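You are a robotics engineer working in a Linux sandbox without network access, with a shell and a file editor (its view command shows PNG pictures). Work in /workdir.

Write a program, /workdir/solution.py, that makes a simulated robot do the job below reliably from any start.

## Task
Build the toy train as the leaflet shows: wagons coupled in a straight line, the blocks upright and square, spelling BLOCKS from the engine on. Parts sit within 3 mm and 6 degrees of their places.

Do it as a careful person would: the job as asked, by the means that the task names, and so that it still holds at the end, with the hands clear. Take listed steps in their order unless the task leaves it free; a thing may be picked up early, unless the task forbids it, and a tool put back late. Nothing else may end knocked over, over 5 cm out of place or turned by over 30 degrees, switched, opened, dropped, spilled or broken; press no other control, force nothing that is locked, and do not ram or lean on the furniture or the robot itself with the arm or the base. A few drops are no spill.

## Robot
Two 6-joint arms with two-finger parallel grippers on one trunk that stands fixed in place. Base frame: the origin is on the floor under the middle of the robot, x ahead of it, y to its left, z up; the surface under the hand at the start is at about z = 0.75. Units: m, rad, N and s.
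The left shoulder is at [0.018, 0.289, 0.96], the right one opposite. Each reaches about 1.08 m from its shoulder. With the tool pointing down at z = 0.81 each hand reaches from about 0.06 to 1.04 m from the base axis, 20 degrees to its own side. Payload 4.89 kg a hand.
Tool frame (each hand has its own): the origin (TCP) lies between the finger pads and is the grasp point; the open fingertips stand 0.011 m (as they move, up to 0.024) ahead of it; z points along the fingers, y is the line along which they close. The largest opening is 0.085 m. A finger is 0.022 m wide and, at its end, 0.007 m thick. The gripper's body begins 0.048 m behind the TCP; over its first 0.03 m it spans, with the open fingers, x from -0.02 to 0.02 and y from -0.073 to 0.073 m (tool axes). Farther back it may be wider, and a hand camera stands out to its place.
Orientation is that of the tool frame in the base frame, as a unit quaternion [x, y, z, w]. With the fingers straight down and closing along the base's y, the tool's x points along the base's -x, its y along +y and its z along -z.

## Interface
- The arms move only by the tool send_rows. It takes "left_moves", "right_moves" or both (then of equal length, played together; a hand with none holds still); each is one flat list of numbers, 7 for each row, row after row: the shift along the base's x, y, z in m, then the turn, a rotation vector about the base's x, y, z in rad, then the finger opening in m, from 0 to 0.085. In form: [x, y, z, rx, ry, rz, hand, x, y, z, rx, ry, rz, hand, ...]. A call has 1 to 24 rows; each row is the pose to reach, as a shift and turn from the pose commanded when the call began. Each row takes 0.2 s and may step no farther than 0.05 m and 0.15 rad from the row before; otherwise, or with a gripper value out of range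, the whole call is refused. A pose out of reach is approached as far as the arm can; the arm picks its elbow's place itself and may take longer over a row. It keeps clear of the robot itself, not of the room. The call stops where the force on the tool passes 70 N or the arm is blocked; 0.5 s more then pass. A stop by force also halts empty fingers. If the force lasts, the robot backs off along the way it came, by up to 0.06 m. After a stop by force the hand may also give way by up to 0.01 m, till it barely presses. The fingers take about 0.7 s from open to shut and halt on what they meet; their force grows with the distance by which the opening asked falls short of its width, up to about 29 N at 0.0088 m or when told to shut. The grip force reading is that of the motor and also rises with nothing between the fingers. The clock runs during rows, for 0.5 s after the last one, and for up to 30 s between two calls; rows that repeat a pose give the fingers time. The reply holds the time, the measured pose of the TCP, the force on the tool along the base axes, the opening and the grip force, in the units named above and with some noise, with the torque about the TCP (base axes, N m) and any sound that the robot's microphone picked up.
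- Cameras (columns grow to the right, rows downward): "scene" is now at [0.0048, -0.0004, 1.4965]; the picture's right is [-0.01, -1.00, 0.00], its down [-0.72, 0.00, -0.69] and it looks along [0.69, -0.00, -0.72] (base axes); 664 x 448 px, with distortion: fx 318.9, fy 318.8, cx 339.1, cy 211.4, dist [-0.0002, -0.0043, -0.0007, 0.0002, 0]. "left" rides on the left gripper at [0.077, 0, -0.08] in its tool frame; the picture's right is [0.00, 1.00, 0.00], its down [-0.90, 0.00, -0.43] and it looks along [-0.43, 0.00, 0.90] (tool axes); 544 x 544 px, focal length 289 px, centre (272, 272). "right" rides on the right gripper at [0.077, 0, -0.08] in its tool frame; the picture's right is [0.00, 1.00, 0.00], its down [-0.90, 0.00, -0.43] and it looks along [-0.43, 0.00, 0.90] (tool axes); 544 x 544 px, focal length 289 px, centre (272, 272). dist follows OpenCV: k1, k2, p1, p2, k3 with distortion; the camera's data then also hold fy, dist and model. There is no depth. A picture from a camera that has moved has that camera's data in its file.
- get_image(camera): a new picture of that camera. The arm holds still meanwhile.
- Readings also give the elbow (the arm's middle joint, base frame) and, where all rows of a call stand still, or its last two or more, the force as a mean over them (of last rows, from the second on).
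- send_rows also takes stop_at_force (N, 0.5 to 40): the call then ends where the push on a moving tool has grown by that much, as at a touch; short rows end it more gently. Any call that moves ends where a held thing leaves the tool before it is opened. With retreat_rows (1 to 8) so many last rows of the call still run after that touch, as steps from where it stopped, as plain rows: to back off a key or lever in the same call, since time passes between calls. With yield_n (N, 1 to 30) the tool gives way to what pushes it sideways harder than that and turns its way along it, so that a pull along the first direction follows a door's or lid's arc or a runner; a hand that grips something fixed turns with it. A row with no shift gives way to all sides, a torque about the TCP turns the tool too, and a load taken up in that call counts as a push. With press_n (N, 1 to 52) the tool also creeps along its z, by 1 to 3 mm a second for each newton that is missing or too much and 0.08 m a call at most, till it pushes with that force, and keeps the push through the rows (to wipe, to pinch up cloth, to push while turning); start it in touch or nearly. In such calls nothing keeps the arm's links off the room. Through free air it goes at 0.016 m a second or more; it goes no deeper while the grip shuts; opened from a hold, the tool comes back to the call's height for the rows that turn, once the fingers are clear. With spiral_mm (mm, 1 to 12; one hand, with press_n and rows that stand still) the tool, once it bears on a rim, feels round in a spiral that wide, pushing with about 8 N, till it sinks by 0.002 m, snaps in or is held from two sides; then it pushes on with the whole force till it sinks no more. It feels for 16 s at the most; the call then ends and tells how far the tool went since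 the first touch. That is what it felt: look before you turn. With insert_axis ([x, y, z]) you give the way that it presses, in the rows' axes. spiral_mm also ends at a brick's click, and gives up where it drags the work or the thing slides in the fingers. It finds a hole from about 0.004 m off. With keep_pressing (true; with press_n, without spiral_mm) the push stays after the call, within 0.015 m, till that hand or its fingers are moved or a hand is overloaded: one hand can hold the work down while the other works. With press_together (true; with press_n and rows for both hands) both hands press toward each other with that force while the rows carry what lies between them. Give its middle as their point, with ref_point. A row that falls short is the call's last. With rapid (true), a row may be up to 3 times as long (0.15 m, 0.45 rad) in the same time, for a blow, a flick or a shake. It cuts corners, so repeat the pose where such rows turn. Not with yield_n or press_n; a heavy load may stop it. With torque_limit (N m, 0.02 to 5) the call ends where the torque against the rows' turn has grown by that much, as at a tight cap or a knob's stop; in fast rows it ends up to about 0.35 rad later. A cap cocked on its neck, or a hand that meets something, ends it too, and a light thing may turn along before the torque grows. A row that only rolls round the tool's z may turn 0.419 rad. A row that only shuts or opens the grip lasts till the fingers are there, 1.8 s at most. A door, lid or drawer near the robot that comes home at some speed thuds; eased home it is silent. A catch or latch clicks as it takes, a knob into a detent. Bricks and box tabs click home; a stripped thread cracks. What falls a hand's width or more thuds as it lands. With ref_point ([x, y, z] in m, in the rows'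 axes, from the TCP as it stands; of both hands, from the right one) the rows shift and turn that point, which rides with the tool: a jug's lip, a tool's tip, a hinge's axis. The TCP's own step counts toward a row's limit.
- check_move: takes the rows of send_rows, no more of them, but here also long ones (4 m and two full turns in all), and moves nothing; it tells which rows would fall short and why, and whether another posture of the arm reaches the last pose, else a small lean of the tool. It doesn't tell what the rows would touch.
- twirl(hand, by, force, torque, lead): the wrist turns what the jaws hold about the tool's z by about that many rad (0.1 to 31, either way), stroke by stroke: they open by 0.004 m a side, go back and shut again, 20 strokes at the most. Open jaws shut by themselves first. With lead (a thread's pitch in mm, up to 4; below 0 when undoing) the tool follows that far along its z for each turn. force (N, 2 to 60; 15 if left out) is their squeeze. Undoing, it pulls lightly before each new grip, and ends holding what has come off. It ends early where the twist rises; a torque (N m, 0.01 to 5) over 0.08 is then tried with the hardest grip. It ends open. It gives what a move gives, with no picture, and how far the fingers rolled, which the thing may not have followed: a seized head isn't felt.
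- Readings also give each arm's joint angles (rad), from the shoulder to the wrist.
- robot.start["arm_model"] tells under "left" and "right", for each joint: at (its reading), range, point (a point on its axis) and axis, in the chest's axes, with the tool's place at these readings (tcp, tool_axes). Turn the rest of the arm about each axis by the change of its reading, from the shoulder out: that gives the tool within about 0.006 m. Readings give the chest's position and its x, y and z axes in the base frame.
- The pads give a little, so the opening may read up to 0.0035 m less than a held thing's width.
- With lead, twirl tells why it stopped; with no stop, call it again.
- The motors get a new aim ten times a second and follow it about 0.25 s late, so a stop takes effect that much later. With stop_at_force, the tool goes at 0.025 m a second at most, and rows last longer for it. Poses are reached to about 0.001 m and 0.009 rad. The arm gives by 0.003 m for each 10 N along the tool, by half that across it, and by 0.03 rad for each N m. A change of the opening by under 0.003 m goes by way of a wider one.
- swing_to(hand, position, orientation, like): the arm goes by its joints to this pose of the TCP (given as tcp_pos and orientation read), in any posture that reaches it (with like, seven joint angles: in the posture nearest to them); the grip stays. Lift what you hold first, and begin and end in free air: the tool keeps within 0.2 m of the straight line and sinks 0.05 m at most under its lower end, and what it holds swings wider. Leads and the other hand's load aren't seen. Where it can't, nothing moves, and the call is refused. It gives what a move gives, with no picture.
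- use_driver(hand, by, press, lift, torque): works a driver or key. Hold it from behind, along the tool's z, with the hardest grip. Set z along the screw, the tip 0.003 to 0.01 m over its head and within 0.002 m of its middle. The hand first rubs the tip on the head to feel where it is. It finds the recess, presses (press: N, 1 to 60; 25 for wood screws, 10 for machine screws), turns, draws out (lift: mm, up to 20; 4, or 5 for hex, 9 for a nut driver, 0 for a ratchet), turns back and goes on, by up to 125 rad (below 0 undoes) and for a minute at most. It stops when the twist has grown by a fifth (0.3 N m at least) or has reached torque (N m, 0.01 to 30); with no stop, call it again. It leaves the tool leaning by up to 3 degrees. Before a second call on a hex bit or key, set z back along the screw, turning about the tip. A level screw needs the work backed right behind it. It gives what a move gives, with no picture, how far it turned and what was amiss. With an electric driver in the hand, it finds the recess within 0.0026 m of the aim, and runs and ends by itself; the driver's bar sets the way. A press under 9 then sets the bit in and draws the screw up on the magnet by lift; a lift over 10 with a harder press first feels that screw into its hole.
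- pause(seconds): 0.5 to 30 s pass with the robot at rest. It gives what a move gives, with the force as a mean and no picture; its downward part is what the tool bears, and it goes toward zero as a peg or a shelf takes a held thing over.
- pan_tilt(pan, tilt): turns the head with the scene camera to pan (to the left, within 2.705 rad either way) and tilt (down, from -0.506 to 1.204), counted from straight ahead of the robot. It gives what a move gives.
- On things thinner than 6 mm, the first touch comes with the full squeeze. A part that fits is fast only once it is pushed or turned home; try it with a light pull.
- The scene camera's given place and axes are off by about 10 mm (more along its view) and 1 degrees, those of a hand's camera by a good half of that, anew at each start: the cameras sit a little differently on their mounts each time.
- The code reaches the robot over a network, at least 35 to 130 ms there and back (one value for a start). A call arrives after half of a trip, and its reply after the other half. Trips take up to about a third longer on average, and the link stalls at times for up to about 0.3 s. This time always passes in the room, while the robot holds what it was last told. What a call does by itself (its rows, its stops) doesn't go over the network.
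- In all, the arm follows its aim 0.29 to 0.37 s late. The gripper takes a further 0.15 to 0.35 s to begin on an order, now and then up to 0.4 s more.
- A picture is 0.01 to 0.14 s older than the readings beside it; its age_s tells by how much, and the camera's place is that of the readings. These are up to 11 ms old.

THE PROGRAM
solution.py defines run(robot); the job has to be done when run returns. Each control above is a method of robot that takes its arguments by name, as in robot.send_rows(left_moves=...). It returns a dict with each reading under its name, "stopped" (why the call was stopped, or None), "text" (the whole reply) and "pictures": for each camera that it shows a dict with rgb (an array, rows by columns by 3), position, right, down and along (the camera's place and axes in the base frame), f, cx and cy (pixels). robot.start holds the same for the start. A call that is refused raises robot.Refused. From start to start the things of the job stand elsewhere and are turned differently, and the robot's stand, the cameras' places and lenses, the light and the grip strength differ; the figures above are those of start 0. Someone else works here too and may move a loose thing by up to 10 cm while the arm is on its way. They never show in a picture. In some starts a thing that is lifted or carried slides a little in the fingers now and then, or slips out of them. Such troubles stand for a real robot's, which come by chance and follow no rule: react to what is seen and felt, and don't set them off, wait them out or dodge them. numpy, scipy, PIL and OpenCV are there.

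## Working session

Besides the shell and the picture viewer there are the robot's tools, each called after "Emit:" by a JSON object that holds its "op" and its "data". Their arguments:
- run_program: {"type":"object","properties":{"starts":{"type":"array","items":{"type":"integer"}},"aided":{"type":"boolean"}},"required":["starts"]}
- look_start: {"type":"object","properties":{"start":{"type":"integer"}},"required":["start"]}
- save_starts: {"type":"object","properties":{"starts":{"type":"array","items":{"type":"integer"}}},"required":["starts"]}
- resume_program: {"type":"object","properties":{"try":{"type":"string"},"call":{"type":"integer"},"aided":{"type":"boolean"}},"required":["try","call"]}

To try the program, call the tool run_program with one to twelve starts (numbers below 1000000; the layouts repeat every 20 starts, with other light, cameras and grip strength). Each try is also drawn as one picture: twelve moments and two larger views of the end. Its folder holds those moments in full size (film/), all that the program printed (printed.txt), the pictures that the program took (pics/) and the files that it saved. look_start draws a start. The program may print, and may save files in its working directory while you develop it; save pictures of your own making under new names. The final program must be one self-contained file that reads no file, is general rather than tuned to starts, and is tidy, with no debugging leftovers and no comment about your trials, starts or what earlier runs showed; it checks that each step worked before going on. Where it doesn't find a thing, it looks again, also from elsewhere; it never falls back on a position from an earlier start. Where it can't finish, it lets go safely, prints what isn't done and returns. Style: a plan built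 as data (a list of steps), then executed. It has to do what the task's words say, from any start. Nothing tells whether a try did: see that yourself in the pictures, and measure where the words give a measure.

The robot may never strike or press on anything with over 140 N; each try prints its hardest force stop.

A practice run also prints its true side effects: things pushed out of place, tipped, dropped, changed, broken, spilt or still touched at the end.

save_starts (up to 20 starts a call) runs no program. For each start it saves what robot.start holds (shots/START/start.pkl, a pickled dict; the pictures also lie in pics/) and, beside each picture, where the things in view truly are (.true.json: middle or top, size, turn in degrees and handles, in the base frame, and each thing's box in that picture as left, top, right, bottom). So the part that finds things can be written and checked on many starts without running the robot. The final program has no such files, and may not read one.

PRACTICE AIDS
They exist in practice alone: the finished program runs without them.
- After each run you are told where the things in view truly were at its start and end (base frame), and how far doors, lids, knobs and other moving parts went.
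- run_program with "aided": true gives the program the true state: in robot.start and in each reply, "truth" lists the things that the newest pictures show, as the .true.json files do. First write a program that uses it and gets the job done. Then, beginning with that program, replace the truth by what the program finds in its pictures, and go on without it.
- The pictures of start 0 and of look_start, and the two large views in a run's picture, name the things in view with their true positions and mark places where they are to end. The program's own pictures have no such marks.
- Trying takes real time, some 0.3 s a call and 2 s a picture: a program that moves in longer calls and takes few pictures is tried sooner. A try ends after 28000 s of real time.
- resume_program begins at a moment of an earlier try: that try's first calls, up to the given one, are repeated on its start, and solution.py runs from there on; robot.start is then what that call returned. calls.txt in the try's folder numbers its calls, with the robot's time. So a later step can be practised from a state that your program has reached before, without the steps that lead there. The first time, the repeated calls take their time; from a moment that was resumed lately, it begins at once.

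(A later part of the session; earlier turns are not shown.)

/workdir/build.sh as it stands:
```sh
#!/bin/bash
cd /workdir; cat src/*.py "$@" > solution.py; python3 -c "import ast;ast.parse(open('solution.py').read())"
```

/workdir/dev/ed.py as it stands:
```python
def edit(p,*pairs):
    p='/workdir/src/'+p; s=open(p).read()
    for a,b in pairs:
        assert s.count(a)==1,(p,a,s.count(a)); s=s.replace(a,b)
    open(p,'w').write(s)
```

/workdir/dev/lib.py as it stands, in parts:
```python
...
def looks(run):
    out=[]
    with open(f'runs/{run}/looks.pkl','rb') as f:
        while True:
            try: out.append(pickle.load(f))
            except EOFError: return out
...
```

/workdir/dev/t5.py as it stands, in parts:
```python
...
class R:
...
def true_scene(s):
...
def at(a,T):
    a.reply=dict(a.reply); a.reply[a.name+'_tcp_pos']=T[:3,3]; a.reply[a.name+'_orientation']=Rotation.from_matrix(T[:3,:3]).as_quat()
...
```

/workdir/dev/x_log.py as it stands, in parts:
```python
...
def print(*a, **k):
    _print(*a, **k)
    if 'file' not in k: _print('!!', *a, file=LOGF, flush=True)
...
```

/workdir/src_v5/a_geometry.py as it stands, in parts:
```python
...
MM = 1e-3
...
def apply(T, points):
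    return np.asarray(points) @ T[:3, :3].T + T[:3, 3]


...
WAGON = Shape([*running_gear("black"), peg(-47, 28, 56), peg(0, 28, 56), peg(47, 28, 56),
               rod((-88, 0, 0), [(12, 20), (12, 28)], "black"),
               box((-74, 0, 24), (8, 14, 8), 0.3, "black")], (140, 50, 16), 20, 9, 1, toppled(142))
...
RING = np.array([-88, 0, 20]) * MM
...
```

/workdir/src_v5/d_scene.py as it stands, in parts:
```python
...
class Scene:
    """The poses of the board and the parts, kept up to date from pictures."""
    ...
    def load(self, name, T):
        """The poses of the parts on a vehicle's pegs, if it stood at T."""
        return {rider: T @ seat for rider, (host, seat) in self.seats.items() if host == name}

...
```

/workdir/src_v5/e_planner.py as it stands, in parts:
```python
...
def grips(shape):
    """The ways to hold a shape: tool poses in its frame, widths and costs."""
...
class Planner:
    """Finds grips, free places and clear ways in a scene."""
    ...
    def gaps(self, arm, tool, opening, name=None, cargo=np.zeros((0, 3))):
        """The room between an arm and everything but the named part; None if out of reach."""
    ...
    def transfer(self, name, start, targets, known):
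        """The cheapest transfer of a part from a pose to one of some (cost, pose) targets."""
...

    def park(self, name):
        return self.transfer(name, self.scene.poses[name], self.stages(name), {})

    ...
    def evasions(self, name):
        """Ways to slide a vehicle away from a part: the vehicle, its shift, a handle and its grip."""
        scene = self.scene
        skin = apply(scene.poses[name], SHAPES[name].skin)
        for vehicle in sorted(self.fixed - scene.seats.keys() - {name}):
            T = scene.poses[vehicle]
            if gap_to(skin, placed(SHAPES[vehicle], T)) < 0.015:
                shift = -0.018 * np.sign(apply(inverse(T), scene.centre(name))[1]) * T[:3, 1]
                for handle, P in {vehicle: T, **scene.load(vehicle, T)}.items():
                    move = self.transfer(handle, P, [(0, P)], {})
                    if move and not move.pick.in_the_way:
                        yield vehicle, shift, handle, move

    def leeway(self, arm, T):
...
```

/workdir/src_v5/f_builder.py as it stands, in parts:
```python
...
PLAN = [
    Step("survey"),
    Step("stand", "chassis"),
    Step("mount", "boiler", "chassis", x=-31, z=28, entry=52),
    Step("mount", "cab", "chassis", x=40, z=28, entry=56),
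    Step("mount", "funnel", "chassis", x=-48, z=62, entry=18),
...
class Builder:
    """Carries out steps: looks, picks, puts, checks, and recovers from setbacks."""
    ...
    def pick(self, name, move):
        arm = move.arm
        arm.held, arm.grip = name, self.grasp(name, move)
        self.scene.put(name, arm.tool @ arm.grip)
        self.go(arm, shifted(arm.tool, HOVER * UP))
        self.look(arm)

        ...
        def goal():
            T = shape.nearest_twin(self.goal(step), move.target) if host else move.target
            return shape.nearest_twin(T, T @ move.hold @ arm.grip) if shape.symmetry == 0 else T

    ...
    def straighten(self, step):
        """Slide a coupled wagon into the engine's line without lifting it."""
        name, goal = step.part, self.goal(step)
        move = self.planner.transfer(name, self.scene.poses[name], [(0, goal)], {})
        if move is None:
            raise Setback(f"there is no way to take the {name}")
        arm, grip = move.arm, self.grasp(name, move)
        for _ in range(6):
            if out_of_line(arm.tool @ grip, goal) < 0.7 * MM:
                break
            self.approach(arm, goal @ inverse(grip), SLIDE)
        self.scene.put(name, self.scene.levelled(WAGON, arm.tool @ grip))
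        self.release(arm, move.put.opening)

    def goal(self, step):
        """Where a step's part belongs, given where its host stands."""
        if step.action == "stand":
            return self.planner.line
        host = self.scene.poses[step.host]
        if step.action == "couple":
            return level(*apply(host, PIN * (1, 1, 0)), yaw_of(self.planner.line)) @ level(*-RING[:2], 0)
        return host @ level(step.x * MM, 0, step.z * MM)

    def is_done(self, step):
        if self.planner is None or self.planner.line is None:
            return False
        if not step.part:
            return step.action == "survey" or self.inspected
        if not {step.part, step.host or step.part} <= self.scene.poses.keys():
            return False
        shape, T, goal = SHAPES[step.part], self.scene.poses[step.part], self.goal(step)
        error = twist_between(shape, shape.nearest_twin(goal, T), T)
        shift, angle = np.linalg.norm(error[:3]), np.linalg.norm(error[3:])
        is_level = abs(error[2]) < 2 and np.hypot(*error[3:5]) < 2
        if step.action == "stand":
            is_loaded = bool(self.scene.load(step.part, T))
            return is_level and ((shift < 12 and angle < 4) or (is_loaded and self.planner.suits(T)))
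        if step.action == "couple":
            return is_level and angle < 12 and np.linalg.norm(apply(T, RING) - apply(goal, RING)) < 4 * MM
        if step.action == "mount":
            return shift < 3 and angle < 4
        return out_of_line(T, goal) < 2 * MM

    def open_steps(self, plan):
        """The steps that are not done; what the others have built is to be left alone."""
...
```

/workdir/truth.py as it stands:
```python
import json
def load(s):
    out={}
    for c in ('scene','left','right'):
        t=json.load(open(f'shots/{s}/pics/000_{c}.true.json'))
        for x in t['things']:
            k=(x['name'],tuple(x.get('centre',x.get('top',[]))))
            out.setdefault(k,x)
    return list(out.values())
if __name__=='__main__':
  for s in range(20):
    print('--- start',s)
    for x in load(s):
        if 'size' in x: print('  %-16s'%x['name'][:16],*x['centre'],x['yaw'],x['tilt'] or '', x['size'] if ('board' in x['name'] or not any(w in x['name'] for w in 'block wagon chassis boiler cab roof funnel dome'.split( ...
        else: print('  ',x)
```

```bash
cd /workdir; grep -n "WEDGED" runs/025_start245/log.txt; awk '/WEDGED block S/{f=1} f' runs/025_start245/log.txt | cut -c1-200 | head -150
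```

```text
308:WEDGED block L [-1. 75. 18.] [0. 0. 1.]
469:WEDGED block S [21. 58. 18.] [0. 0. 1.]
WEDGED block S [21. 58. 18.] [0. 0. 1.]
PICK wagon 2 right cost 50.0 STAGE [ 0.598 -0.157  0.759] tilts 8 8 at [ 0.5977 -0.1575  0.7789]
  look 116 right t=593
   track wagon 2 True [0.82] [-0.3  0.1  0.  -0.   0.   0. ] 1
   approach err [ 3.4  1.9 -1.9] [-0.2  0.  -0.3]
   approach err [-0.9 -0.1  0.7] [0.2 0.  0.1]
   fingers 0.0360 -> 0.0501 [0.5, -0.3, 1.8]
   grasped off [-0.1 -0.7  1.1 -0.1  0.2  0.1]
   approach err [ 0.3 -0.6 -0.1] [-0.  -0.  -0.1]
   fingers 0.0590 -> 0.0587 [-0.3, -0.1, 0.2]
!! mount block S: practice: made room for block S
RECOVER {'thoroughly': False}
  look 117 right t=609
  look 118 right t=612
  look 119 right t=616
   track wagon 1 True [0.08, 0.59, 0.6] [-6.8 -1.  -0.1  0.  -0.  -5.8] 3
   track wagon 2 True [0.73] [-0.2 -0.6 -0.   0.  -0.  -0.1] 3
   track block B True [0.85] [ 0.8 -0.2  0.  -0.  -0.  -0.1] 2
   track block L True [0.83] [ 0.1  0.5  0.  -0.  -0.  -0.3] 2
   track block O True [0.87] [ 0.1  1.   0.  -0.  -0.  -0.2] 3
   track block C True [0.73] [ 0.1  0.  -0.  -0.  -0.   0. ] 3
   track block K True [0.58] [ 0.   0.2 -0.   0.  -0.  -1.6] 3
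   track block S True [0.82] [-0.1  0.1 -0.   0.  -0.   0.4] 3
PICK block S right cost 0.1 arrives tilts 0 0 at [ 0.6561 -0.1777  0.7769]
  look 120 right t=620
   track block S True [0.9] [-0.3 -0.2  0.   0.  -0.  -0.1] 1
   approach err [-1.2 -0.6 -1.5] [-0.2 -0.3  0.3]
   approach err [0.9 0.3 0.8] [ 0.4 -0.2 -0.2]
   fingers 0.0220 -> 0.0359 [-0.6, 0.4, 1.1]
   grasped off [ 0.3  0.9  0.8  0.3  0.4 -0.2]
   grip block S [0.96] [-0.1  0.3  0.4 -0.   0.4  0.3] w 0.0359
  look 121 right t=628
 PUT
   grip block S [0.97] [-0.2 -0.1  0.2  0.3  0.1 -0.1] w 0.0359
  look 122 right t=630
   track wagon 2 True [0.9] [-0.2 -0.1 -0.   0.  -0.  -0.2] 1
   approach err [-2.6 -0.9  2.8] [ 0.1 -0.3 -0.1]
   grip block S [0.93] [ 0.1 -0.  -0.  -0.   0.4  0.2] w 0.0359
  look 123 right t=633
   approach err [-0.1  0.2 -0.8] [0.2 0.1 0.2]
   grip block S [0.94] [ 0.1 -0.  -0.1  0.1 -0.   0.1] w 0.0359
  look 124 right t=635
   send err 3.1 right t=638 z 0.8212 F [0.2 0.4 0.2] w 0.0359 stopped in row 10 (right hand): the force on the tool changed by as much as
   release; off [-1.7  0.5 -0.6 -0.3 -0.   0.1]
   fingers 0.0540 -> 0.0547 [-0.5, 0.8, -0.5]
  look 125 right t=641
   track wagon 2 True [0.79] [-0.4 -0.2 -0.  -0.   0.  -0.4] 1
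   track block S True [0.84] [-0.7  0.7  0.   0.  -0.   0.4] 1
INSPECT
  look 126 right t=645
  look 127 right t=648
  look 128 right t=652
  look 129 right t=655
  look 130 left t=662
  look 131 left t=665
   track chassis True [0.79] [-0.  -0.3 -0.  -0.  -0.   0.3] 4
   track wagon 1 True [0.66, 0.66, 0.66] [ 0.  -0.   0.   0.  -0.  -0.1] 4
   track wagon 2 True [0.75] [-0.3  0.4 -0.   0.  -0.   0.2] 3
   track block B True [0.76] [-0.1 -0.1  0.   0.  -0.   0.1] 4
   track block L True [0.75] [-0.1  0.2  0.  -0.  -0.   0. ] 4
   track block O True [0.85] [-0.2  0.2  0.   0.  -0.  -0.2] 4
   track block C True [0.79] [ 0.2 -0.1  0.  -0.  -0.  -0. ] 3
   track block K True [0.6] [ 0.1 -0.1  0.   0.  -0.  -1.7] 3
   track block S True [0.84] [ 0.2 -0.  -0.   0.   0.   0.1] 2
   track cab True [0.86] [ 0.2  0.2  0.   0.  -0.   0.2] 3
   track boiler True [0.61] [ 0.  -0.3 -0.   0.  -0.   0. ] 3
   track roof True [0.84] [ 0.   0.2  0.  -0.  -0.   0.2] 3
   track funnel True [0.75] [ 0.4 -0.4 -0.  -0.   0.   0. ] 2
   track dome True [0.84] [ 0.3  0.1 -0.   0.  -0.   0. ] 2
   out of line [('wagon 1', np.float64(12.7)), ('wagon 2', np.float64(20.5))]
PICK block K right cost 1.2 arrives tilts 0 0 at [ 0.5786 -0.1576  0.8049]
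  look 132 right t=677
   track wagon 2 True [0.81] [ 0.3 -0.1 -0.  -0.   0.  -0.1] 1
   track block K True [0.81] [-0.2  0.1 -0.   0.   0.  -1.8] 1
   approach err [-2.  -3.2  0.3] [-0.3 -0.1  0. ]
   approach err [-0.7  2.8 -0.1] [ 0.2 -0.  -0. ]
   fingers 0.0220 -> 0.0360 [1.3, 0.3, 0.4]
   grasped off [ 2.8 -0.9  0.1  0.   0.2 -0. ]
   grip block K [0.94] [ 0.4  0.3  1.1 -0.2  0.7  0.5] w 0.036
  look 133 right t=684
 PUT
   grip block K [0.94] [-0.   0.   0.  -0.   0.1  0.1] w 0.036
  look 134 right t=686
   track wagon 2 True [0.87] [-0.2 -0.1  0.  -0.   0.  -0.1] 1
   approach err [-1.7  0.3 -0.1] [-0.2 -0.1  0.3]
   grip block K [0.93] [-0.  -0.2  0.   0.2 -0.  -0.2] w 0.036
  look 135 right t=689
   approach err [0.9 0.2 1.2] [-0.1  0.2 -0.1]
   grip block K [0.93] [ 0.1 -0.  -0.1  0.2 -0.   0. ] w 0.036
  look 136 right t=691
   send err 2.5 right t=694 z 0.8210 F [ 0.6 -0.3  1.1] w 0.036 stopped in row 10 (right hand): the force on the tool changed by as much as
   release; off [-0.7  0.4 -0.6 -0.3 -0.   0.4]
   fingers 0.0540 -> 0.0540 [0.2, 0.1, -0.3]
  look 137 right t=697
   track wagon 2 True [0.8] [ 0.1 -0.1 -0.  -0.   0.   0.1] 1
   track block K True [0.94] [-0.3  0.5  0.   0.  -0.   0.3] 1
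INSPECT
  look 138 right t=701
  look 139 right t=705
  look 140 right t=708
  look 141 right t=711
  look 142 left t=718
  look 143 left t=721
   track chassis True [0.81] [ 0.1 -0.  -0.  -0.  -0.   0. ] 4
   track wagon 1 True [0.68, 0.67, 0.67] [ 0.1 -0.1  0.   0.  -0.   0. ] 4
   track wagon 2 True [0.75] [-0.4  0.1 -0.  -0.  -0.  -0. ] 3
   track block B True [0.77] [ 0.  0.  0.  0. -0. -0.] 4
   track block L True [0.8] [ 0.  -0.2  0.   0.  -0.  -0. ] 4
   track block O True [0.86] [ 0.  -0.1  0.   0.  -0.  -0.1] 4
   track block C True [0.8] [-0.  -0.1 -0.  -0.  -0.   0.1] 3
   track block K True [0.77] [ 0.2  0.   0.  -0.  -0.   0. ] 3
   track block S True [0.86] [ 0.   0.1 -0.   0.   0.   0. ] 2
   track cab True [0.83] [-0.  -0.1  0.   0.  -0.   0.1] 3
   track boiler True [0.62] [ 0.2 -0.  -0.  -0.  -0.   0.2] 3
   track roof True [0.82] [-0.  0.  0.  0. -0. -0.] 3
   track funnel True [0.78] [ 0.1 -0.2 -0.   0.   0.   0. ] 2
   track dome True [0.83] [ 0.  -0.1 -0.   0.  -0.  -0. ] 2
   out of line [('wagon 1', np.float64(12.7)), ('wagon 2', np.float64(21.0))]
STRAIGHTEN wagon 1
PICK wagon 1 left cost 0.2 STAGE [0.596 0.014 0.759] tilts 0 0 at [0.5885 0.0143 0.7789]
  look 144 left t=726
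   track wagon 1 True [0.81] [ 0.6 -0.4  0.  -0.   0.   0. ] 1
   approach err [-0.7  1.2 -0.1] [-0.1 -0.2  0.1]
   approach err [ 1.2  0.3 -0.6] [-0.1 -0.2  0.1]
   send err 0.9 left t=732 z 0.7910 F [-3.4 -0.3  0.5] w 0.05 
   fingers 0.0360 -> 0.0500 [-3.4, -0.3, 0.5]
   grasped off [ 0.1  0.3 -0.3  0.3 -0.2  0.1]
   send err 1.0 left t=734 z 0.7910 F [-3.3 -0.3  0.3] w 0.05 
   approach err [ 0.  1. -0.] [ 0.   0.  -0.3]
   send err 0.9 left t=735 z 0.7910 F [-1.4  4.2  1.5] w 0.05 
   approach err [ 0.7  0.5 -0. ] [ 0.   0.  -0.1]
   approach err [-0.3 -0.6 -0.2] [-0.1 -0.1  0.2]
   approach err [-0.3 -0.7 -0.2] [-0.1 -0.1  0.2]
   approach err [-0.3 -0.7 -0.2] [0.  0.  0.2]
   approach err [-0.6 -0.2  0.4] [ 0.   0.  -0.4]
   fingers 0.0680 -> 0.0677 [-0.7, 0.0, -0.6]
INSPECT
  look 145 left t=748
  look 146 left t=752
  look 147 left t=755
  look 148 left t=758
  look 149 right t=765
  look 150 right t=769
   track chassis True [0.83] [ 0.3 -0.2  0.  -0.   0.   0.2] 3
   track wagon 1 True [0.7] [-0.2  0.1  0.   0.  -0.   0.1] 4
   track wagon 2 True [0.15, 0.75, 0.76] [ 5.3  1.1 -0.   0.   0.  -7.9] 4
   track block B True [0.8] [ 0.4 -0.2  0.  -0.   0.  -0.3] 4
   track block L True [0.78] [ 0.1 -0.1  0.   0.   0.  -0.2] 4
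   track block O True [0.78] [ 0.   0.1  0.  -0.  -0.   0. ] 4
   track block C True [0.77] [-0.1 -0.6  0.  -0.   0.  -0.1] 3
```

```bash
cd /workdir; cat dev/lib.py; cat dev/t30.py; cat dev/t5.py; cat dev/t15.py; cat dev/f.py
```

```text
import os,sys,pickle,time,glob
os.chdir('/workdir'); sys.path.insert(0,'/workdir')
for _f in sorted(glob.glob('src/*.py')): exec(compile(open(_f).read(),_f,'exec'))
import truth
PAL={'board':(40,40,90),'table':(90,60,30),'wood':(240,210,150),'white':(255,255,255),'black':(0,0,0),'grey':(128,128,128),'red':(255,0,0),'pink':(255,140,200),'orange':(255,130,0),'yellow':(255,255,0),'green':(0,200,0),'blue':(0,120,255),'purple':(160,0,255)}
def paintmap(v):
    ks=list(v.paints); a=np.argmax([v.paints[k] for k in ks],0); return np.uint8([PAL[k] for k in ks])[a]
def save(name,ims,cols=4,z=1):
    ims=[np.uint8(i) for i in ims]; h=max(i.shape[0] for i in ims); w=max(i.shape[1] for i in ims)
    ims=[np.pad(i,((0,h-i.shape[0]),(0,w-i.shape[1]),(0,0))) for i in ims]
    while len(ims)%cols: ims.append(ims[0]*0)
    m=np.vstack([np.hstack(ims[i:i+cols]) for i in range(0,len(ims),cols)])
    cv2.imwrite('pics/'+name+'.png',cv2.resize(m[...,::-1],None,fx=z,fy=z,interpolation=cv2.INTER_AREA))
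class FakeArm:
    def __init__(s,n): s.name=n; s.mount=np.eye(4)
KEY={'pink':'block B','orange':'block L','yellow':'block O','green':'block C','blue':'block K','purple':'block S'}
def keyof(n):
    if 'peg block' in n: return KEY[n.split()[0]]
    for k in ('chassis','wagon','boiler','cab','roof','funnel','dome'):
        if k in n: return k
def compare(sc,things):
    out=[]
    for x in things:
        k=keyof(x['name']) if 'size' in x else None
        if not k: continue
        ns=[n for n in sc.poses if n.startswith(k)]
        if not ns: out.append(k+' MISSING'); continue
        def mid(n):
            v=SHAPES[n].vertices; return apply(sc.poses[n],(v.min(0)+v.max(0))/2)
        n=min(ns,key=lambda n:np.linalg.norm(mid(n)-x['centre'])); T=sc.poses[n]; sym=SHAPES[n].symmetry
        d=(mid(n)-x['centre'])/MM; tilt=angle_between(T[:3,2],UP)/DEG
        dy=wrapped(yaw_of(T)/DEG-x['yaw'],360/sym) if sym and tilt<45 else 0
        bad=np.linalg.norm(d)>1.8 or abs(dy)>2 or abs(tilt-x['tilt'])>2
        out.append(('!! ' if bad else '')+'%s %s y%.1f t%.0f/%d'%(n,d.round(1),dy,tilt,x['tilt']))
    return out
def draw(v,items,z=1):
    im=cv2.resize(np.uint8(v.image),None,fx=z,fy=z,interpolation=cv2.INTER_CUBIC)
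    for i,(sh,T) in enumerate(items):
        oth=[p for j,(s2,T2) in enumerate(items) if j!=i and s2 is not BOARD for p in placed(s2,T2)]
        P,n,_=contour(v,sh,T,oth)
        for p in v.project(apply(T,P)): cv2.circle(im,tuple(np.round(p*z+(z-1)/2).astype(int)),0 if z<2 else 1,(0,255,0),-1)
    return im
def looks(run):
    out=[]
    with open(f'runs/{run}/looks.pkl','rb') as f:
        while True:
            try: out.append(pickle.load(f))
            except EOFError: return out
def toview(p):
    g=p['given']; v=View(dict(rgb=cv2.imdecode(p['image'],1),f=289.0,cx=272,cy=272,position=g[:3,3],right=g[:3,0],down=g[:3,1],along=g[:3,2]),p['hand'],float(np.clip(p['width'],0,.085)),inverse(g)@p['pose'])
    v.classify(p['colour']); return v
def colour_features(image,ref): return log_ratios(image,ref)@FEATURES
__name__='x'; exec(open('/workdir/dev/t5.py').read())
np.set_printoptions(suppress=True,linewidth=200,precision=3)
# parts dropped against the built train: is there a way to take them?
rng=np.random.default_rng(int(sys.argv[1])); fails=Counter(); tot=Counter()
for it in range(int(sys.argv[2])):
    st,sc=true_scene(int(rng.integers(20))); B=Builder(R(st)); B.scene=sc; pl=B.planner=Planner(sc,B.arms); pl.choose_line()
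    for a in B.arms: at(a,a.home)
    k=int(rng.choice([2,3,4,4,5,5,6,9,10,11,12,13,14])); step=PLAN[k]
    for s in PLAN[1:k]: sc.put(s.part,B.goal(s),s.host if s.action=='mount' else None)
    B.open_steps(PLAN)
    for n in pl.lane_users(): 
        if n not in (step.part,): sc.forget(n)
    sh=SHAPES[step.part]; goal=B.goal(step); rests=[np.eye(3),*sh.rests]+([LYING,ON_END,INVERTED] if sh.symmetry==4 and not sh.rests else [])
    Rm=rests[rng.integers(len(rests))]; yaw=rng.uniform(0,6.28); along=rng.uniform(-.05,.05); side=rng.choice([-1,1])
    for d in np.arange(.03,.1,.001):
        c=apply(goal,(along,side*d,0)); T=sc.grounded(sh,level(c[0],c[1],.759,yaw)@resting(sh,Rm))
        if gap_to(apply(T,np.vstack([sh.skin,sh.vertices])),sc.around(step.part,T))>.0005: break
    sc.put(step.part,T); t=time.time(); m=pl.route(step.part,goal); tot[step.part]+=1
    if m is None:
        e=next(pl.evasions(step.part),None)
        if e: sc.put(e[0],shifted(sc.poses[e[0]],e[1])); m2=pl.route(step.part,B.goal(step)); print('   evade',e[0],e[2],round(e[3].cost),m2 and round(m2.cost))
        else: fails[step.part]+=1
    print(step.part,'up',T[2,:3],'d %.0f'%(d*1000),'x %.0f'%(apply(inverse(sc.poses[step.host]),c)[0]*1000),m and ('%.0f'%m.cost,m.arrives,set(m.pick.in_the_way)),'%.0fs'%(time.time()-t),flush=True)
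print(fails,tot)
exec(open('/workdir/dev/lib.py').read())
# planning only, from the true poses of each layout
class R:
    Refused=KeyError
    def __init__(s,st): s.start=st
BOARDS=pickle.load(open('dev/boards.pkl','rb')); BOARDS[10]=BOARDS[10]+[0,.05]
def true_scene(s):
    tr=truth.load(s); st=pickle.load(open(f'shots/{s}/start.pkl','rb'))
    door=[x for x in tr if 'left door' in x['name']]
    b=BOARDS[s]
    sc=Scene(level(*b,.759)); w=0; sc.case=door[0]['centre'][1]-b[1]-.011 if door else .461
    for x in tr:
        k=keyof(x['name']) if 'size' in x else None
        if not k: continue
        if k=='wagon':
            w+=1; k='wagon %d'%w
            if w>2: continue
        sh=SHAPES[k]; mid=(sh.vertices.min(0)+sh.vertices.max(0))/2; Rm=turn(x['yaw']*DEG*UP)
        if x['tilt']>45: Rm=Rm@LYING
        T=pose(x['centre']-Rm@mid,Rm)
        if 0<x['tilt']<45:
            c=np.array(x['centre']); q=c[:2]-b; e=np.abs(q)-BOARD_HALF; d=np.zeros(3); i=np.argmax(e); d[i]=np.sign(q[i])
            T=turned_about(T,c,turn(np.cross(UP,d)*x['tilt']*DEG))
        sc.poses[k]=sc.grounded(sh,T)
    return st,sc
def at(a,T):
    a.reply=dict(a.reply); a.reply[a.name+'_tcp_pos']=T[:3,3]; a.reply[a.name+'_orientation']=Rotation.from_matrix(T[:3,:3]).as_quat()
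if __name__=='__main__':
  for s in map(int,sys.argv[1:]):
    st,sc=true_scene(s); B=Builder(R(st)); B.scene=sc; B.planner=Planner(sc,B.arms); t=time.time(); B.planner.choose_line(); log=[]
    def pick(name,m):
        tp=angle_between((sc.poses[name]@m.hold)[:3,2],-UP)/DEG; tq=angle_between((m.target@m.hold)[:3,2],-UP)/DEG
        log.append('%s%s:%s %.0f%s'%('' if m.arrives else '*',name.split()[-1],m.arm.name[0],m.cost,'(%.0f,%.0f)'%(tp,tq) if tp+tq>1 else ''))
        a=m.arm; a.opening=m.pick.opening
        for o in B.arms:
            if o is not a: B.planner.way(o,o.home); at(o,o.home)
        T=shifted(sc.poses[name]@m.hold,HOVER*UP); B.planner.way(a,T); at(a,T); a.held=name; a.opening=0; a.grip=inverse(m.hold); a.reply=dict(a.reply); a.reply[a.name+'_width']=m.width
    def put(m,step=None):
        a=m.arm; T=shifted(m.target@m.hold,((step.entry*MM if step else 0)+.035)*UP); B.planner.way(a,T); at(a,shifted(m.target@m.hold,HOVER*UP))
        sc.put(a.held,m.target,step.host if step and step.action=='mount' else None); a.held=None; a.opening=m.put.opening; a.reply[a.name+'_width']=.085
    def recover(*a,**k):
        for a in B.arms: a.held=None
        raise RuntimeError
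    B.pick,B.put,B.recover=pick,put,recover; B.search=lambda n:None
    try:
        B.inspect=lambda st:setattr(B,'inspected',True); B.carry_out(PLAN)
        for st in PLAN[-2:]:
            m=B.planner.transfer(st.part,sc.poses[st.part],[(0,shifted(B.goal(st),(.003,0,0)))],{}); log.append('slide %s'%(m and '%.1f'%m.cost))
    except RuntimeError: log.append('FAIL')
    print(s,len(sc.poses),'line',B.planner.line[:2,3].round(2),'%.0fs'%(time.time()-t),' '.join(log),flush=True)
exec(open('/workdir/dev/lib.py').read())
for run in sys.argv[1:]:
    L=looks(run); p=L[-1]; sc=Scene(p['board']); sc.poses=dict(p['poses']); sc.seats=dict(p['seats']); V=[toview(q) for q in L[-6:]]; out=[]
    for n in ('chassis','wagon 1','wagon 2'):
        sc.track(n,nearest_views(V,sc.centre(n),4)); v=SHAPES[n].vertices; m=apply(sc.poses[n],(v.min(0)+v.max(0))/2)
        out.append('%.4f %.4f %.2f'%(m[0],m[1],yaw_of(sc.poses[n])/DEG))
    E=inverse(sc.poses['chassis'])
    print(run[-3:],' | '.join(out),'in engine frame',[((E@sc.poses[w])[:2,3]/MM-(x,0)).round(1).tolist() for w,x in (('wagon 1',173),('wagon 2',346))])
import sys,re
for l in sys.stdin: print(re.sub(r' (?!\*)[^ ]+:[lr] [0-6](\(\d+,\d+\))?(?= |$)','',l.rstrip()))
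```

```bash
cd /workdir; awk '/WEDGED block S/{f=1} f' runs/025_start245/log.txt | cut -c1-200 | sed -n 150,215p
cat > dev/t31.py <<'E'
__name__='x'; exec(open('/workdir/dev/t5.py').read())
np.set_printoptions(suppress=True,linewidth=200,precision=3)
L=looks('025_start245'); p=L[int(sys.argv[1])]; st,_=true_scene(5)
sc=Scene(p['board']); sc.poses=dict(p['poses']); sc.seats=dict(p['seats']); sc.case=p['case']
B=Builder(R(st)); B.scene=sc; pl=B.planner=Planner(sc,B.arms); pl.line=p['line']
for a in B.arms: at(a,a.home)
print(B.open_steps(PLAN)); step=PLAN[-1]; goal=B.goal(step); T=sc.poses['wagon 2']
holds,widths,costs=grips(WAGON)
for k in np.argsort(costs)[:14]:
    if (T@holds[k])[2,2]>-.9: continue
    for nm,P in (('now',T),('goal',goal)):
        g=pl.gaps(B.arms[1],P@holds[k],widths[k]+.009,'wagon 2'); print(k,nm,g and {a:round(b*1000,1) for a,b in g.items() if b<.005})
E
OMP_NUM_THREADS=1 python3 dev/t31.py -1
```

```text
   track block C True [0.77] [-0.1 -0.6  0.  -0.   0.  -0.1] 3
   track block K True [0.71] [ 0.2 -0.6  0.   0.   0.  -0.3] 4
   track block S True [0.83] [-0.3  0.3  0.  -0.  -0.  -0.3] 3
   track cab True [0.81] [-0.1  0.1  0.   0.  -0.   0. ] 3
   track boiler True [0.59] [-0.1  0.  -0.  -0.   0.   0.2] 3
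   track roof True [0.82] [-0.  -0.2  0.   0.  -0.   0.1] 3
   track funnel True [0.76] [-0.2  0.1 -0.  -0.   0.  -0. ] 2
   track dome True [0.82] [-0.1  0.2 -0.   0.  -0.  -0. ] 2
   out of line [('wagon 1', np.float64(2.1)), ('wagon 2', np.float64(23.8))]
STRAIGHTEN wagon 1
PICK wagon 1 right cost 0.2 STAGE [0.597 0.014 0.759] tilts 0 0 at [0.5954 0.0137 0.7789]
  look 151 right t=774
   track wagon 1 True [0.75] [-0.3  0.6 -0.   0.   0.  -0.1] 1
   approach err [ 0.2  0.4 -2. ] [-0.1  0.2 -0.2]
   approach err [-0.2  1.4  0.1] [ 0.2 -0.   0.1]
   fingers 0.0360 -> 0.0497 [1.2, -0.6, 0.3]
   grasped off [-1.4  0.1  0.3 -0.  -0.3  0.1]
   send err 0.6 right t=781 z 0.7919 F [-4.2 -0.5  4.3] w 0.0497 
   approach err [-0.6 -0.1  0.3] [-0.   0.  -0.3]
   approach err [-0.3 -0.2  0.3] [-0.1  0.1 -0.1]
   fingers 0.0680 -> 0.0679 [-0.2, 0.2, 0.5]
INSPECT
  look 152 right t=790
  look 153 right t=793
  look 154 right t=796
  look 155 right t=800
  look 156 left t=806
  look 157 left t=809
   track chassis True [0.79] [-0.3  0.1  0.  -0.  -0.  -0. ] 4
   track wagon 1 True [0.72] [-0.1 -0.1 -0.   0.  -0.   0.1] 4
   track wagon 2 True [0.77] [-0.   0.1 -0.   0.  -0.  -0.5] 3
   track block B True [0.72] [ 0.  -0.   0.  -0.   0.   0.3] 4
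   track block L True [0.8] [ 0.   0.1  0.   0.  -0.   0.1] 4
   track block O True [0.86] [ 0.1 -0.1  0.  -0.  -0.  -0.1] 4
   track block C True [0.85] [-0.1  0.1  0.   0.  -0.   0.2] 3
   track block K True [0.75] [-0.1  0.4  0.  -0.   0.  -0.1] 3
   track block S True [0.87] [ 0.3 -0.1  0.   0.   0.   0.2] 2
   track cab True [0.79] [ 0.   0.1  0.   0.  -0.   0. ] 3
   track boiler True [0.63] [ 0.  -0.2 -0.  -0.  -0.  -0.1] 3
   track roof True [0.82] [-0.1  0.2  0.   0.  -0.  -0. ] 3
   track funnel True [0.8] [ 0.4 -0.  -0.  -0.   0.   0. ] 2
   track dome True [0.87] [ 0.3 -0.1 -0.   0.  -0.  -0. ] 2
   out of line [('wagon 1', np.float64(0.5)), ('wagon 2', np.float64(23.7))]
STRAIGHTEN wagon 2
!! straighten wagon 2: there is no way to take the wagon 2
RECOVER {'thoroughly': False}
  look 158 left t=815
  look 159 left t=818
  look 160 left t=823
   track chassis True [0.82] [ 0.2  0.1  0.   0.   0.  -0. ] 3
   track wagon 1 True [0.74] [ 0.4 -0.1  0.   0.  -0.   0. ] 3
   track wagon 2 True [0.74] [ 0.6 -0.3  0.   0.  -0.  -0.1] 2
   track block B True [0.87] [ 0.   0.2  0.  -0.   0.  -0.1] 3
   track block L True [0.9] [ 0.2 -0.2  0.   0.  -0.   0. ] 3
   track block O True [0.82] [ 0.2 -0.2  0.   0.  -0.   0.1] 3
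   track block C True [0.79] [ 0.  -0.1  0.  -0.   0.  -0.1] 3
   track block K True [0.85] [ 0.2 -0.1  0.  -0.   0.   0.2] 2
   track block S True [0.82] [ 0.  -0.3  0.   0.   0.   0.1] 2
   track cab True [0.85] [-0.  -0.   0.   0.  -0.  -0.1] 3
   track boiler True [0.53] [ 0.   0.1 -0.  -0.  -0.  -0.1] 3
   track roof True [0.92] [ 0.2 -0.1  0.   0.  -0.  -0.1] 3
   track funnel True [0.7] [-0.4  0.3  0.  -0.   0.  -0. ] 3
   track dome True [0.82] [-0.3  0.  -0.  -0.  -0.  -0. ] 3
STRAIGHTEN wagon 2
!! straighten wagon 2: there is no way to take the wagon 2
RECOVER {'thoroughly': False}
[Step(action='inspect', part='', host='', x=0, z=0, entry=0), Step(action='straighten', part='wagon 2', host='chassis', x=346, z=0, entry=0)]
58 now {}
58 goal {'block K': np.float64(-5.6)}
63 now {}
63 goal {'block S': np.float64(-1.1), 'block K': np.float64(-5.5)}
92 now {}
92 goal {'block S': np.float64(-5.3), 'block K': np.float64(-5.6)}
```

```bash
cd /workdir; export OMP_NUM_THREADS=1 OPENBLAS_NUM_THREADS=1; python3 - <<'E'
import sys; sys.path.insert(0,'dev')
from ed import edit
edit('e_planner.py',
("""    def park(self, name):
""","""    def in_place(self, name):
        \"\"\"A grip on a part that is only to be slid; None if there is no free one.\"\"\"
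        T = self.scene.poses[name]
        move = self.transfer(name, T, [(0, T)], {})
        return move if move and not move.pick.in_the_way else None

    def park(self, name):
"""),
("""                for handle, P in {vehicle: T, **scene.load(vehicle, T)}.items():
                    move = self.transfer(handle, P, [(0, P)], {})
                    if move and not move.pick.in_the_way:
                        yield vehicle, shift, handle, move
""","""                for handle in (vehicle, *scene.load(vehicle, T)):
                    if move := self.in_place(handle):
                        yield vehicle, shift, handle, move
"""))
edit('f_builder.py',
("""        move = self.planner.transfer(name, self.scene.poses[name], [(0, goal)], {})
""","""        move = self.planner.in_place(name)
"""),
("""        if step.action == "stand":
            is_loaded = bool(self.scene.load(step.part, T))
            return""","""        is_loaded = bool(self.scene.load(step.part, T))
        if step.action == "stand":
            return"""),
("""            return is_level and angle < 12 and np.linalg.norm(apply(T, RING) - apply(goal, RING)) < 4 * MM
""","""            on_pin = np.linalg.norm(apply(T, RING) - apply(goal, RING)) < 4 * MM
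            return is_level and on_pin and angle < (20 if is_loaded else 12)
"""))
E
(timeout 560 python3 dev/t5.py 0 1 2 3 4 5 6 7 8 9 > /tmp/a.txt 2>&1 &  timeout 560 python3 dev/t5.py 10 11 12 13 14 15 16 17 18 19 > /tmp/b.txt 2>&1; wait); cat /tmp/a.txt /tmp/b.txt | python3 dev/f.py
```

```text
0 14 line [0.68 0.19] 9s *funnel:l 1 boiler:l 8(30,30) K:r 20(45,45) slide 0.0 slide 0.0
1 14 line [0.59 0.22] 4s *roof:l 5(7,7) *K:r 1 *B:r 1 slide 0.0 slide 0.0
2 14 line [0.68 0.25] 4s *boiler:l 1 *roof:l 25(30,30) *K:l 1 slide 0.6 slide 0.0
3 14 line [0.64 0.02] 3s *L:r 1 roof:l 9(15,15) C:l 16(30,30) slide 0.1 slide 0.0
4 14 line [0.58 0.19] 4s *boiler:l 1 dome:r 18(30,30) *2:l 3 slide 0.1 slide 0.0
5 14 line [0.59 0.19] 5s boiler:l 9(30,30) funnel:l 11(15,15) *B:r 2 *O:r 1 slide 0.1 slide 0.0
6 14 line [0.55 0.18] 5s *roof:l 2(7,7) *cab:l 20(45,45) boiler:r 14(30,30) *C:l 1 slide 0.1 slide 0.0
7 14 line [0.59 0.18] 3s roof:l 8(15,15) *L:l 1 slide 0.1 slide 0.0
8 14 line [0.68 0.2 ] 7s *funnel:l 1 *cab:l 1 *boiler:l 25(8,8) dome:l 12(30,30) roof:l 12(30,30) slide 0.0 slide 0.0
9 14 line [0.59 0.18] 4s funnel:l 18(30,30) *B:r 2 slide 0.0 slide 0.0
10 14 line [0.56 0.18] 11s *funnel:l 21(45,45) *O:r 3 C:l 8(8,8) slide 0.1 slide 0.0
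11 14 line [0.64 0.09] 3s *2:l 3 *cab:l 20(45,45) slide 0.1 slide 0.0
12 14 line [ 0.68 -0.01] 4s *roof:l 27(15,15) cab:l 12(8,8) *O:r 2 *S:r 2 C:r 9(30,30) slide 0.1 slide 0.0
13 14 line [0.59 0.19] 4s *boiler:l 25(45,45) funnel:l 8(30,30) *S:r 2 slide 0.1 slide 0.0
14 14 line [0.57 0.18] 5s *1:l 1 funnel:l 14(30,30) dome:l 21(15,15) *L:r 2 slide 0.1 slide 0.0
15 14 line [0.6  0.17] 5s *roof:r 14(15,15) funnel:r 7(8,8) *S:r 2 slide 0.1 slide 0.0
16 14 line [0.56 0.19] 6s *dome:l 1 *funnel:l 20(45,45) slide 0.1 slide 0.0
17 14 line [0.53 0.18] 4s *cab:l 4(7,7) funnel:r 7(8,8) *C:r 2 slide 0.1 slide 0.0
18 14 line [0.65 0.18] 3s C:l 11(30,30) slide 0.0 slide 0.0
19 14 line [0.51 0.19] 3s *L:l 1 *cab:l 2 boiler:l 8(30,30) slide 0.1 slide 0.0
```

```bash
cd /workdir; sed -n 68,186p src/b_vision.py; awk 'length>120{print FILENAME":"FNR": "length}' src/*.py; awk 'length>100' src/*.py | wc -l; python3 -m pyflakes --version
```

```text
    likely["black"] = neutral * np.clip((0.3 - light) / 0.4, 0, 1)
    likely["grey"] = neutral * np.clip(np.minimum(light + 1.4, 0.9 - light) / 0.4, 0, 1)
    return {paint: (255 * value / total).astype(np.uint8) for paint, value in likely.items()}


def sample(image, uv):
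    """Image values at pixel places of any array shape."""
    flat = np.clip(uv.reshape(-1, 2), -9, 9999).astype(np.float32)
    count = len(flat)
    flat = np.pad(flat, ((0, 1024 - count % 1024), (0, 0))).reshape(-1, 1024, 2)
    values = cv2.remap(image, flat, None, cv2.INTER_LINEAR, borderMode=cv2.BORDER_REPLICATE)
    return values.reshape(-1, *image.shape[2:])[:count].reshape(uv.shape[:-1] + image.shape[2:])


class View:
    """One picture with its camera; for a hand's camera also the hand that shows in it."""

    def __init__(self, picture, hand=None, opening=MAX_OPENING, mount=np.eye(4)):
        self.hand = hand
        self.image = picture["rgb"].astype(np.float32)
        self.focal = picture["f"]
        self.centre = np.array([picture["cx"], picture["cy"]]) - 0.5
        u, _, v = np.linalg.svd(np.c_[picture["right"], picture["down"], picture["along"]])
        self.given = pose(picture["position"], u @ v)
        self.pose = self.given @ mount
        self.tool = self.given @ inverse(CAMERA)
        self.fingers = gripper(round(opening / MM))[0] if hand else []
        self.paints, self.clear = {}, None
        self.mask_hand()

    @property
    def eye(self):
        return self.pose[:3, 3]

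    def local(self, points):
        return (points - self.eye) @ self.pose[:3, :3]

    def project(self, points):
        local = self.local(points)
        return local[..., :2] / np.maximum(local[..., 2:], 1e-3) * self.focal + self.centre

    def rays(self, uv):
        return np.c_[(uv - self.centre) / self.focal, np.ones(len(uv))] @ self.pose[:3, :3].T

    def mask_hand(self, cargo=()):
        """Mark the pixels that the hand, and the solids that it holds, leave free."""
        self.clear = np.zeros(self.image.shape[:2], np.uint8)
        self.clear[4:-4, 4:-4] = 1
        for solid, T in [(finger, self.tool) for finger in self.fingers] + list(cargo):
            points = apply(T, solid.vertices)
            points = points[self.local(points)[:, 2] > 0.005]
            if len(points) > 2:
                hull = cv2.convexHull(self.project(points).round().astype(np.int32))
                cv2.fillConvexPoly(self.clear, hull, 0)
                cv2.polylines(self.clear, [hull], True, 0, 5)

    def board_colour(self, board, known=None):
        """The colour of the well-lit board in this picture; the known one if too little shows."""
        points = apply(board, grid(np.linspace(-0.17, 0.17, 60), np.linspace(-0.41, 0.41, 140), [0]))
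        uv = self.project(points)
        pixels = sample(self.image, uv[sample(self.clear, uv) > 0])
        if len(pixels) >= 80:
            logs = log_ratios(pixels, np.median(pixels, axis=0) if known is None else known)
            pixels = pixels[np.ptp(logs, axis=1) < 0.12]
        if len(pixels) < 80:
            return known
        return np.median(pixels[pixels.sum(1) >= np.median(pixels.sum(1))], axis=0)

    def classify(self, reference):
        self.paints = paint_evidence(cv2.GaussianBlur(self.image, (0, 0), 0.7), reference)

    def evidence(self, paint, uv):
        return sample(self.paints[paint], uv) / 255


# ---------------------------------------------------------------- fitting shapes to pictures

def placed(shape, T):
    return [(solid, T) for solid in shape.solids]


def cast(origin, directions, solids):
    """For each ray, the index of the first solid that it meets (or -1) and how far that is."""
    depth, first = np.full(len(directions), np.inf), np.full(len(directions), -1)
    units = unit(directions)
    for index, (solid, T) in enumerate(solids):
        offset = apply(T, solid.centre) - origin
        near = np.flatnonzero(offset @ offset - (units @ offset) ** 2 < solid.radius ** 2)
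        if len(near) == 0:
            continue
        normals = solid.planes[:, :3] @ T[:3, :3].T
        slope = directions[near] @ normals.T + 1e-12
        t = -(normals @ (origin - T[:3, 3]) + solid.planes[:, 3]) / slope
        enter, leave = np.where(slope < 0, t, 0).max(1), np.where(slope > 0, t, np.inf).min(1)
        hit = (enter < leave) & (enter < depth[near])
        depth[near[hit]], first[near[hit]] = enter[hit], index
    return first, depth


def silhouette(view, solid, T, spacing):
    """Points of a solid (own frame) along its outline in the picture, with outward normals."""
    world = apply(T, solid.vertices)
    depth = view.local(world)[:, 2]
    if depth.min() < 0.02:
        return np.zeros((0, 3)), np.zeros((0, 2))
    uv = view.project(world)
    hull = cv2.convexHull(uv.astype(np.float32), returnPoints=False)[:, 0]
    a, b = hull, np.roll(hull, -1)
    sides = uv[b] - uv[a]
    lengths = np.linalg.norm(sides, axis=1) + 1e-9
    ends = np.cumsum(lengths)
    count = int(np.clip(ends[-1] / spacing, 10, 200))
    along = (np.arange(count) + 0.5) * ends[-1] / count
    k = np.searchsorted(ends, along)
    t = 1 - (ends[k] - along) / lengths[k]
    t = (t * depth[a[k]] / (t * depth[a[k]] + (1 - t) * depth[b[k]]))[:, None]
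    points = solid.vertices[a[k]] * (1 - t) + solid.vertices[b[k]] * t
    return points, np.c_[sides[k, 1], -sides[k, 0]] / lengths[k, None]
61
python3.13: No module named pyflakes
```

```bash
cd /workdir; ./build.sh; python3 - <<'E'
import ast,re,collections
src=open('solution.py').read(); t=ast.parse(src)
names=collections.Counter(re.findall(r'[A-Za-z_][A-Za-z_0-9]*',src))
defs=set()
for n in ast.walk(t):
    if isinstance(n,(ast.FunctionDef,ast.ClassDef)): defs.add(n.name)
    if isinstance(n,ast.Name) and isinstance(n.ctx,ast.Store): defs.add(n.id)
    if isinstance(n,ast.Attribute) and isinstance(n.ctx,ast.Store): defs.add(n.attr)
    if isinstance(n,ast.alias): defs.add(n.asname or n.name)
    if isinstance(n,ast.arg): defs.add(n.arg)
print('once:',[d for d in defs if names[d]<2])
for f in ast.walk(t):
    if isinstance(f,ast.FunctionDef):
        loads={n.id for n in ast.walk(f) if isinstance(n,ast.Name) and isinstance(n.ctx,ast.Load)}
        st={n.id for n in ast.walk(f) if isinstance(n,ast.Name) and isinstance(n.ctx,ast.Store)}|{a.arg for a in f.args.args}
        u=st-loads-{'_','self'}
        if u: print(f.name,u)
E
grep -n -i -E "start[^\[]|trial|run [0-9]|debug|truth|open\(" solution.py | head -30; ./build.sh dev/x_log.py dev/x_wedge.py
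```

```text
once: ['run', '__post_init__', 'wrapped', '__str__']
survey {'step'}
inspect {'step'}
859:        for start in range(0, len(poses), 20):
860:            chunk = poses[start:start + 20]
1036:        starts = []
1043:                starts.append(ys[-1 - np.argmin(pale[::-1])] if not pale.all() else ys[0])
1044:        if starts:
1045:            self.case = np.median(starts)
1312:    def transfer(self, name, start, targets, known):
1327:        floor = costs + leaning(start)
1336:                pick = stance(arm, start, index)
1432:        start, known = self.scene.poses[name], {}
1434:        direct = self.transfer(name, start, onward, known)
1443:            first = self.transfer(name, start, onward, known)
1485:            start, end = raised(arm.tool, lowest + height), raised(T, lowest + height)
1486:            across = [pulled_in(start, share), pulled_in(end, share)]
1488:            start = arm.tool if arm.links(start) is None and not is_stranded else start
1491:                    and (is_stranded or is_free([start, across[0]], 0))):
1492:                points = [start, *across, end]
1594:            for start in (expected, rough):
1595:                slid = fit(shape, start, [view], [], stiffness((4, 0.4, 4, 0.6, 5, 0.6), axes), (9, 7, 5, 3, 2, 2))
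```

Emit:
{"op": "run_program", "data": {"starts": [245,251]}}

```text
start 245: the program ran to its end; ended at 764 s after 449 calls; force stops 0; side effects: none; picture: runs/026_start245/film.png
truly, at the start (base frame, m): red-wheeled engine chassis middle [0.536, 0.025, 0.797], turned -57.0 degrees; train wagon middle [0.769, -0.123, 0.787], turned 149.0 degrees; train wagon middle [0.76, -0.353, 0.787], turned -85.0 degrees; black boiler middle [0.565, 0.397, 0.776], turned -136.0 degrees; red cab middle [0.545, 0.316, 0.782], turned -153.0 degrees; white roof middle [0.775, 0.316, 0.767], turned 65.0 degrees; grey funnel middle [0.855, 0.417, 0.775], turned 157.0 degrees; gold dome middle [0.927, 0.324, 0.77], turned 63.0 degrees; pink peg block middle [0.659, -0.257, 0.777], turned -19.0 degrees; orange peg block middle [0.632, -0.498, 0.768], turned 44.0 degrees; yellow peg block middle [0.593, -0.139, 0.777], turned -22.0 degrees; green peg block middle [0.879, 0.259, 0.777], turned 46.0 degrees; blue peg block middle [0.548, -0.368, 0.777], turned -167.0 degrees; purple peg block middle [0.886, -0.253, 0.777], turned 103.0 degrees; base tier front snap bead middle [0.727, 0.486, 0.967], slid to 0.0 (shut 0.0, open 0.004); base tier left door middle [0.618, 0.484, 0.871], turned to 0.0 degrees (shut 0.0, open 150.0)
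truly, at the end (base frame, m): red-wheeled engine chassis middle [0.595, 0.177, 0.801], turned -90.0 degrees; train wagon middle [0.597, 0.019, 0.787], turned -90.0 degrees; train wagon middle [0.598, -0.154, 0.787], turned -90.0 degrees; black boiler middle [0.594, 0.219, 0.804], turned -89.0 degrees; red cab middle [0.595, 0.149, 0.81], turned -179.0 degrees; white roof middle [0.596, 0.149, 0.841], turned 1.0 degrees; grey funnel middle [0.594, 0.237, 0.837], turned 113.0 degrees; gold dome middle [0.595, 0.202, 0.832], turned 51.0 degrees; pink peg block middle [0.597, 0.063, 0.805], turned 0.0 degrees; orange peg block middle [0.597, 0.017, 0.805], turned 90.0 degrees; yellow peg block middle [0.597, -0.03, 0.805], turned 0.0 degrees; green peg block middle [0.598, -0.111, 0.805], turned 0.0 degrees; blue peg block middle [0.598, -0.157, 0.805], turned -91.0 degrees; purple peg block middle [0.599, -0.204, 0.805], turned 90.0 degrees; base tier left door middle [0.618, 0.484, 0.871], turned to 0.0 degrees (shut 0.0, open 150.0); base tier left side panel middle [0.494, 0.687, 0.872], turned to 90.0 degrees (shut 0.0, open 90.0)
truly, parts that move: base tier front snap bead slides from 0 (shut) to 4 (open) mm: 0 at the start, 0 to 0 on the way, 0 at the end; base tier left door turns from 0 (shut) to 150 (open) degrees: 0 at the start, 0 to 0 on the way, 0 at the end; base tier door frame turns from 0 (shut) to 90 (open) degrees: 90 at the start, 90 to 90 on the way, 90 at the end; base tier left side panel turns from 0 (shut) to 90 (open) degrees: 90 at the start, 90 to 90 on the way, 90 at the end; base tier right door turns from 0 (shut) to 150 (open) degrees: 0 at the start, 0 to 0 on the way, 0 at the end
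mount block L: practice: made room for block L
mount block S: practice: made room for block S
The train is built.

start 251: the program ran to its end; ended at 750 s after 419 calls; force stops 0; side effects: none; picture: runs/026_start251/film.png
truly, at the start (base frame, m): red-wheeled engine chassis middle [0.762, 0.178, 0.801], turned -90.0 degrees; train wagon middle [0.936, -0.273, 0.787], turned 100.0 degrees; train wagon middle [0.656, -0.014, 0.787], turned -36.0 degrees; black boiler middle [0.937, 0.223, 0.776], turned -175.0 degrees; red cab middle [0.706, 0.436, 0.782], turned 179.0 degrees; white roof middle [0.785, 0.354, 0.767], turned 25.0 degrees; grey funnel middle [0.682, 0.282, 0.775], turned 63.0 degrees; gold dome middle [0.688, 0.204, 0.77], turned -125.0 degrees; pink peg block middle [0.878, -0.133, 0.777], turned 162.0 degrees; orange peg block middle [0.695, -0.426, 0.777], turned -153.0 degrees; yellow peg block middle [0.811, -0.097, 0.777], turned 20.0 degrees; green peg block middle [0.914, 0.119, 0.777], turned -54.0 degrees; blue peg block middle [0.779, -0.4, 0.777], turned 174.0 degrees; purple peg block middle [0.782, -0.231, 0.777], turned 140.0 degrees; base tier left door middle [0.731, 0.487, 0.871], turned to 0.0 degrees (shut 0.0, open 150.0); base tier door frame middle [0.84, 0.487, 0.846], turned to 90.0 degrees (shut 0.0, open 90.0)
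truly, at the end (base frame, m): red-wheeled engine chassis middle [0.643, 0.078, 0.801], turned -90.0 degrees; train wagon middle [0.643, -0.08, 0.787], turned -90.0 degrees; train wagon middle [0.645, -0.253, 0.787], turned -90.0 degrees; black boiler middle [0.643, 0.121, 0.804], turned 91.0 degrees; red cab middle [0.643, 0.05, 0.81], turned 91.0 degrees; white roof middle [0.643, 0.051, 0.841], turned 0.0 degrees; grey funnel middle [0.643, 0.138, 0.837], turned 32.0 degrees; gold dome middle [0.642, 0.104, 0.832], turned -123.0 degrees; pink peg block middle [0.643, -0.037, 0.805], turned -180.0 degrees; orange peg block middle [0.643, -0.083, 0.805], turned -180.0 degrees; yellow peg block middle [0.643, -0.129, 0.805], turned 0.0 degrees; green peg block middle [0.644, -0.209, 0.805], turned -89.0 degrees; blue peg block middle [0.644, -0.256, 0.805], turned 180.0 degrees; purple peg block middle [0.646, -0.302, 0.805], turned 91.0 degrees
truly, parts that move: base tier left door turns from 0 (shut) to 150 (open) degrees: 0 at the start, 0 to 0 on the way, 0 at the end; base tier door frame turns from 0 (shut) to 90 (open) degrees: 90 at the start, 90 to 90 on the way, 90 at the end; base tier front snap bead slides from 0 (shut) to 4 (open) mm: 0 at the start, 0 to 0 on the way, 0 at the end; base tier right door turns from 0 (shut) to 150 (open) degrees: 0 at the start, 0 to 0 on the way, 0 at the end
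mount funnel: the fingers did not close on the funnel
mount block L: practice: made room for block L
mount block S: practice: made room for block S
The train is built.
```

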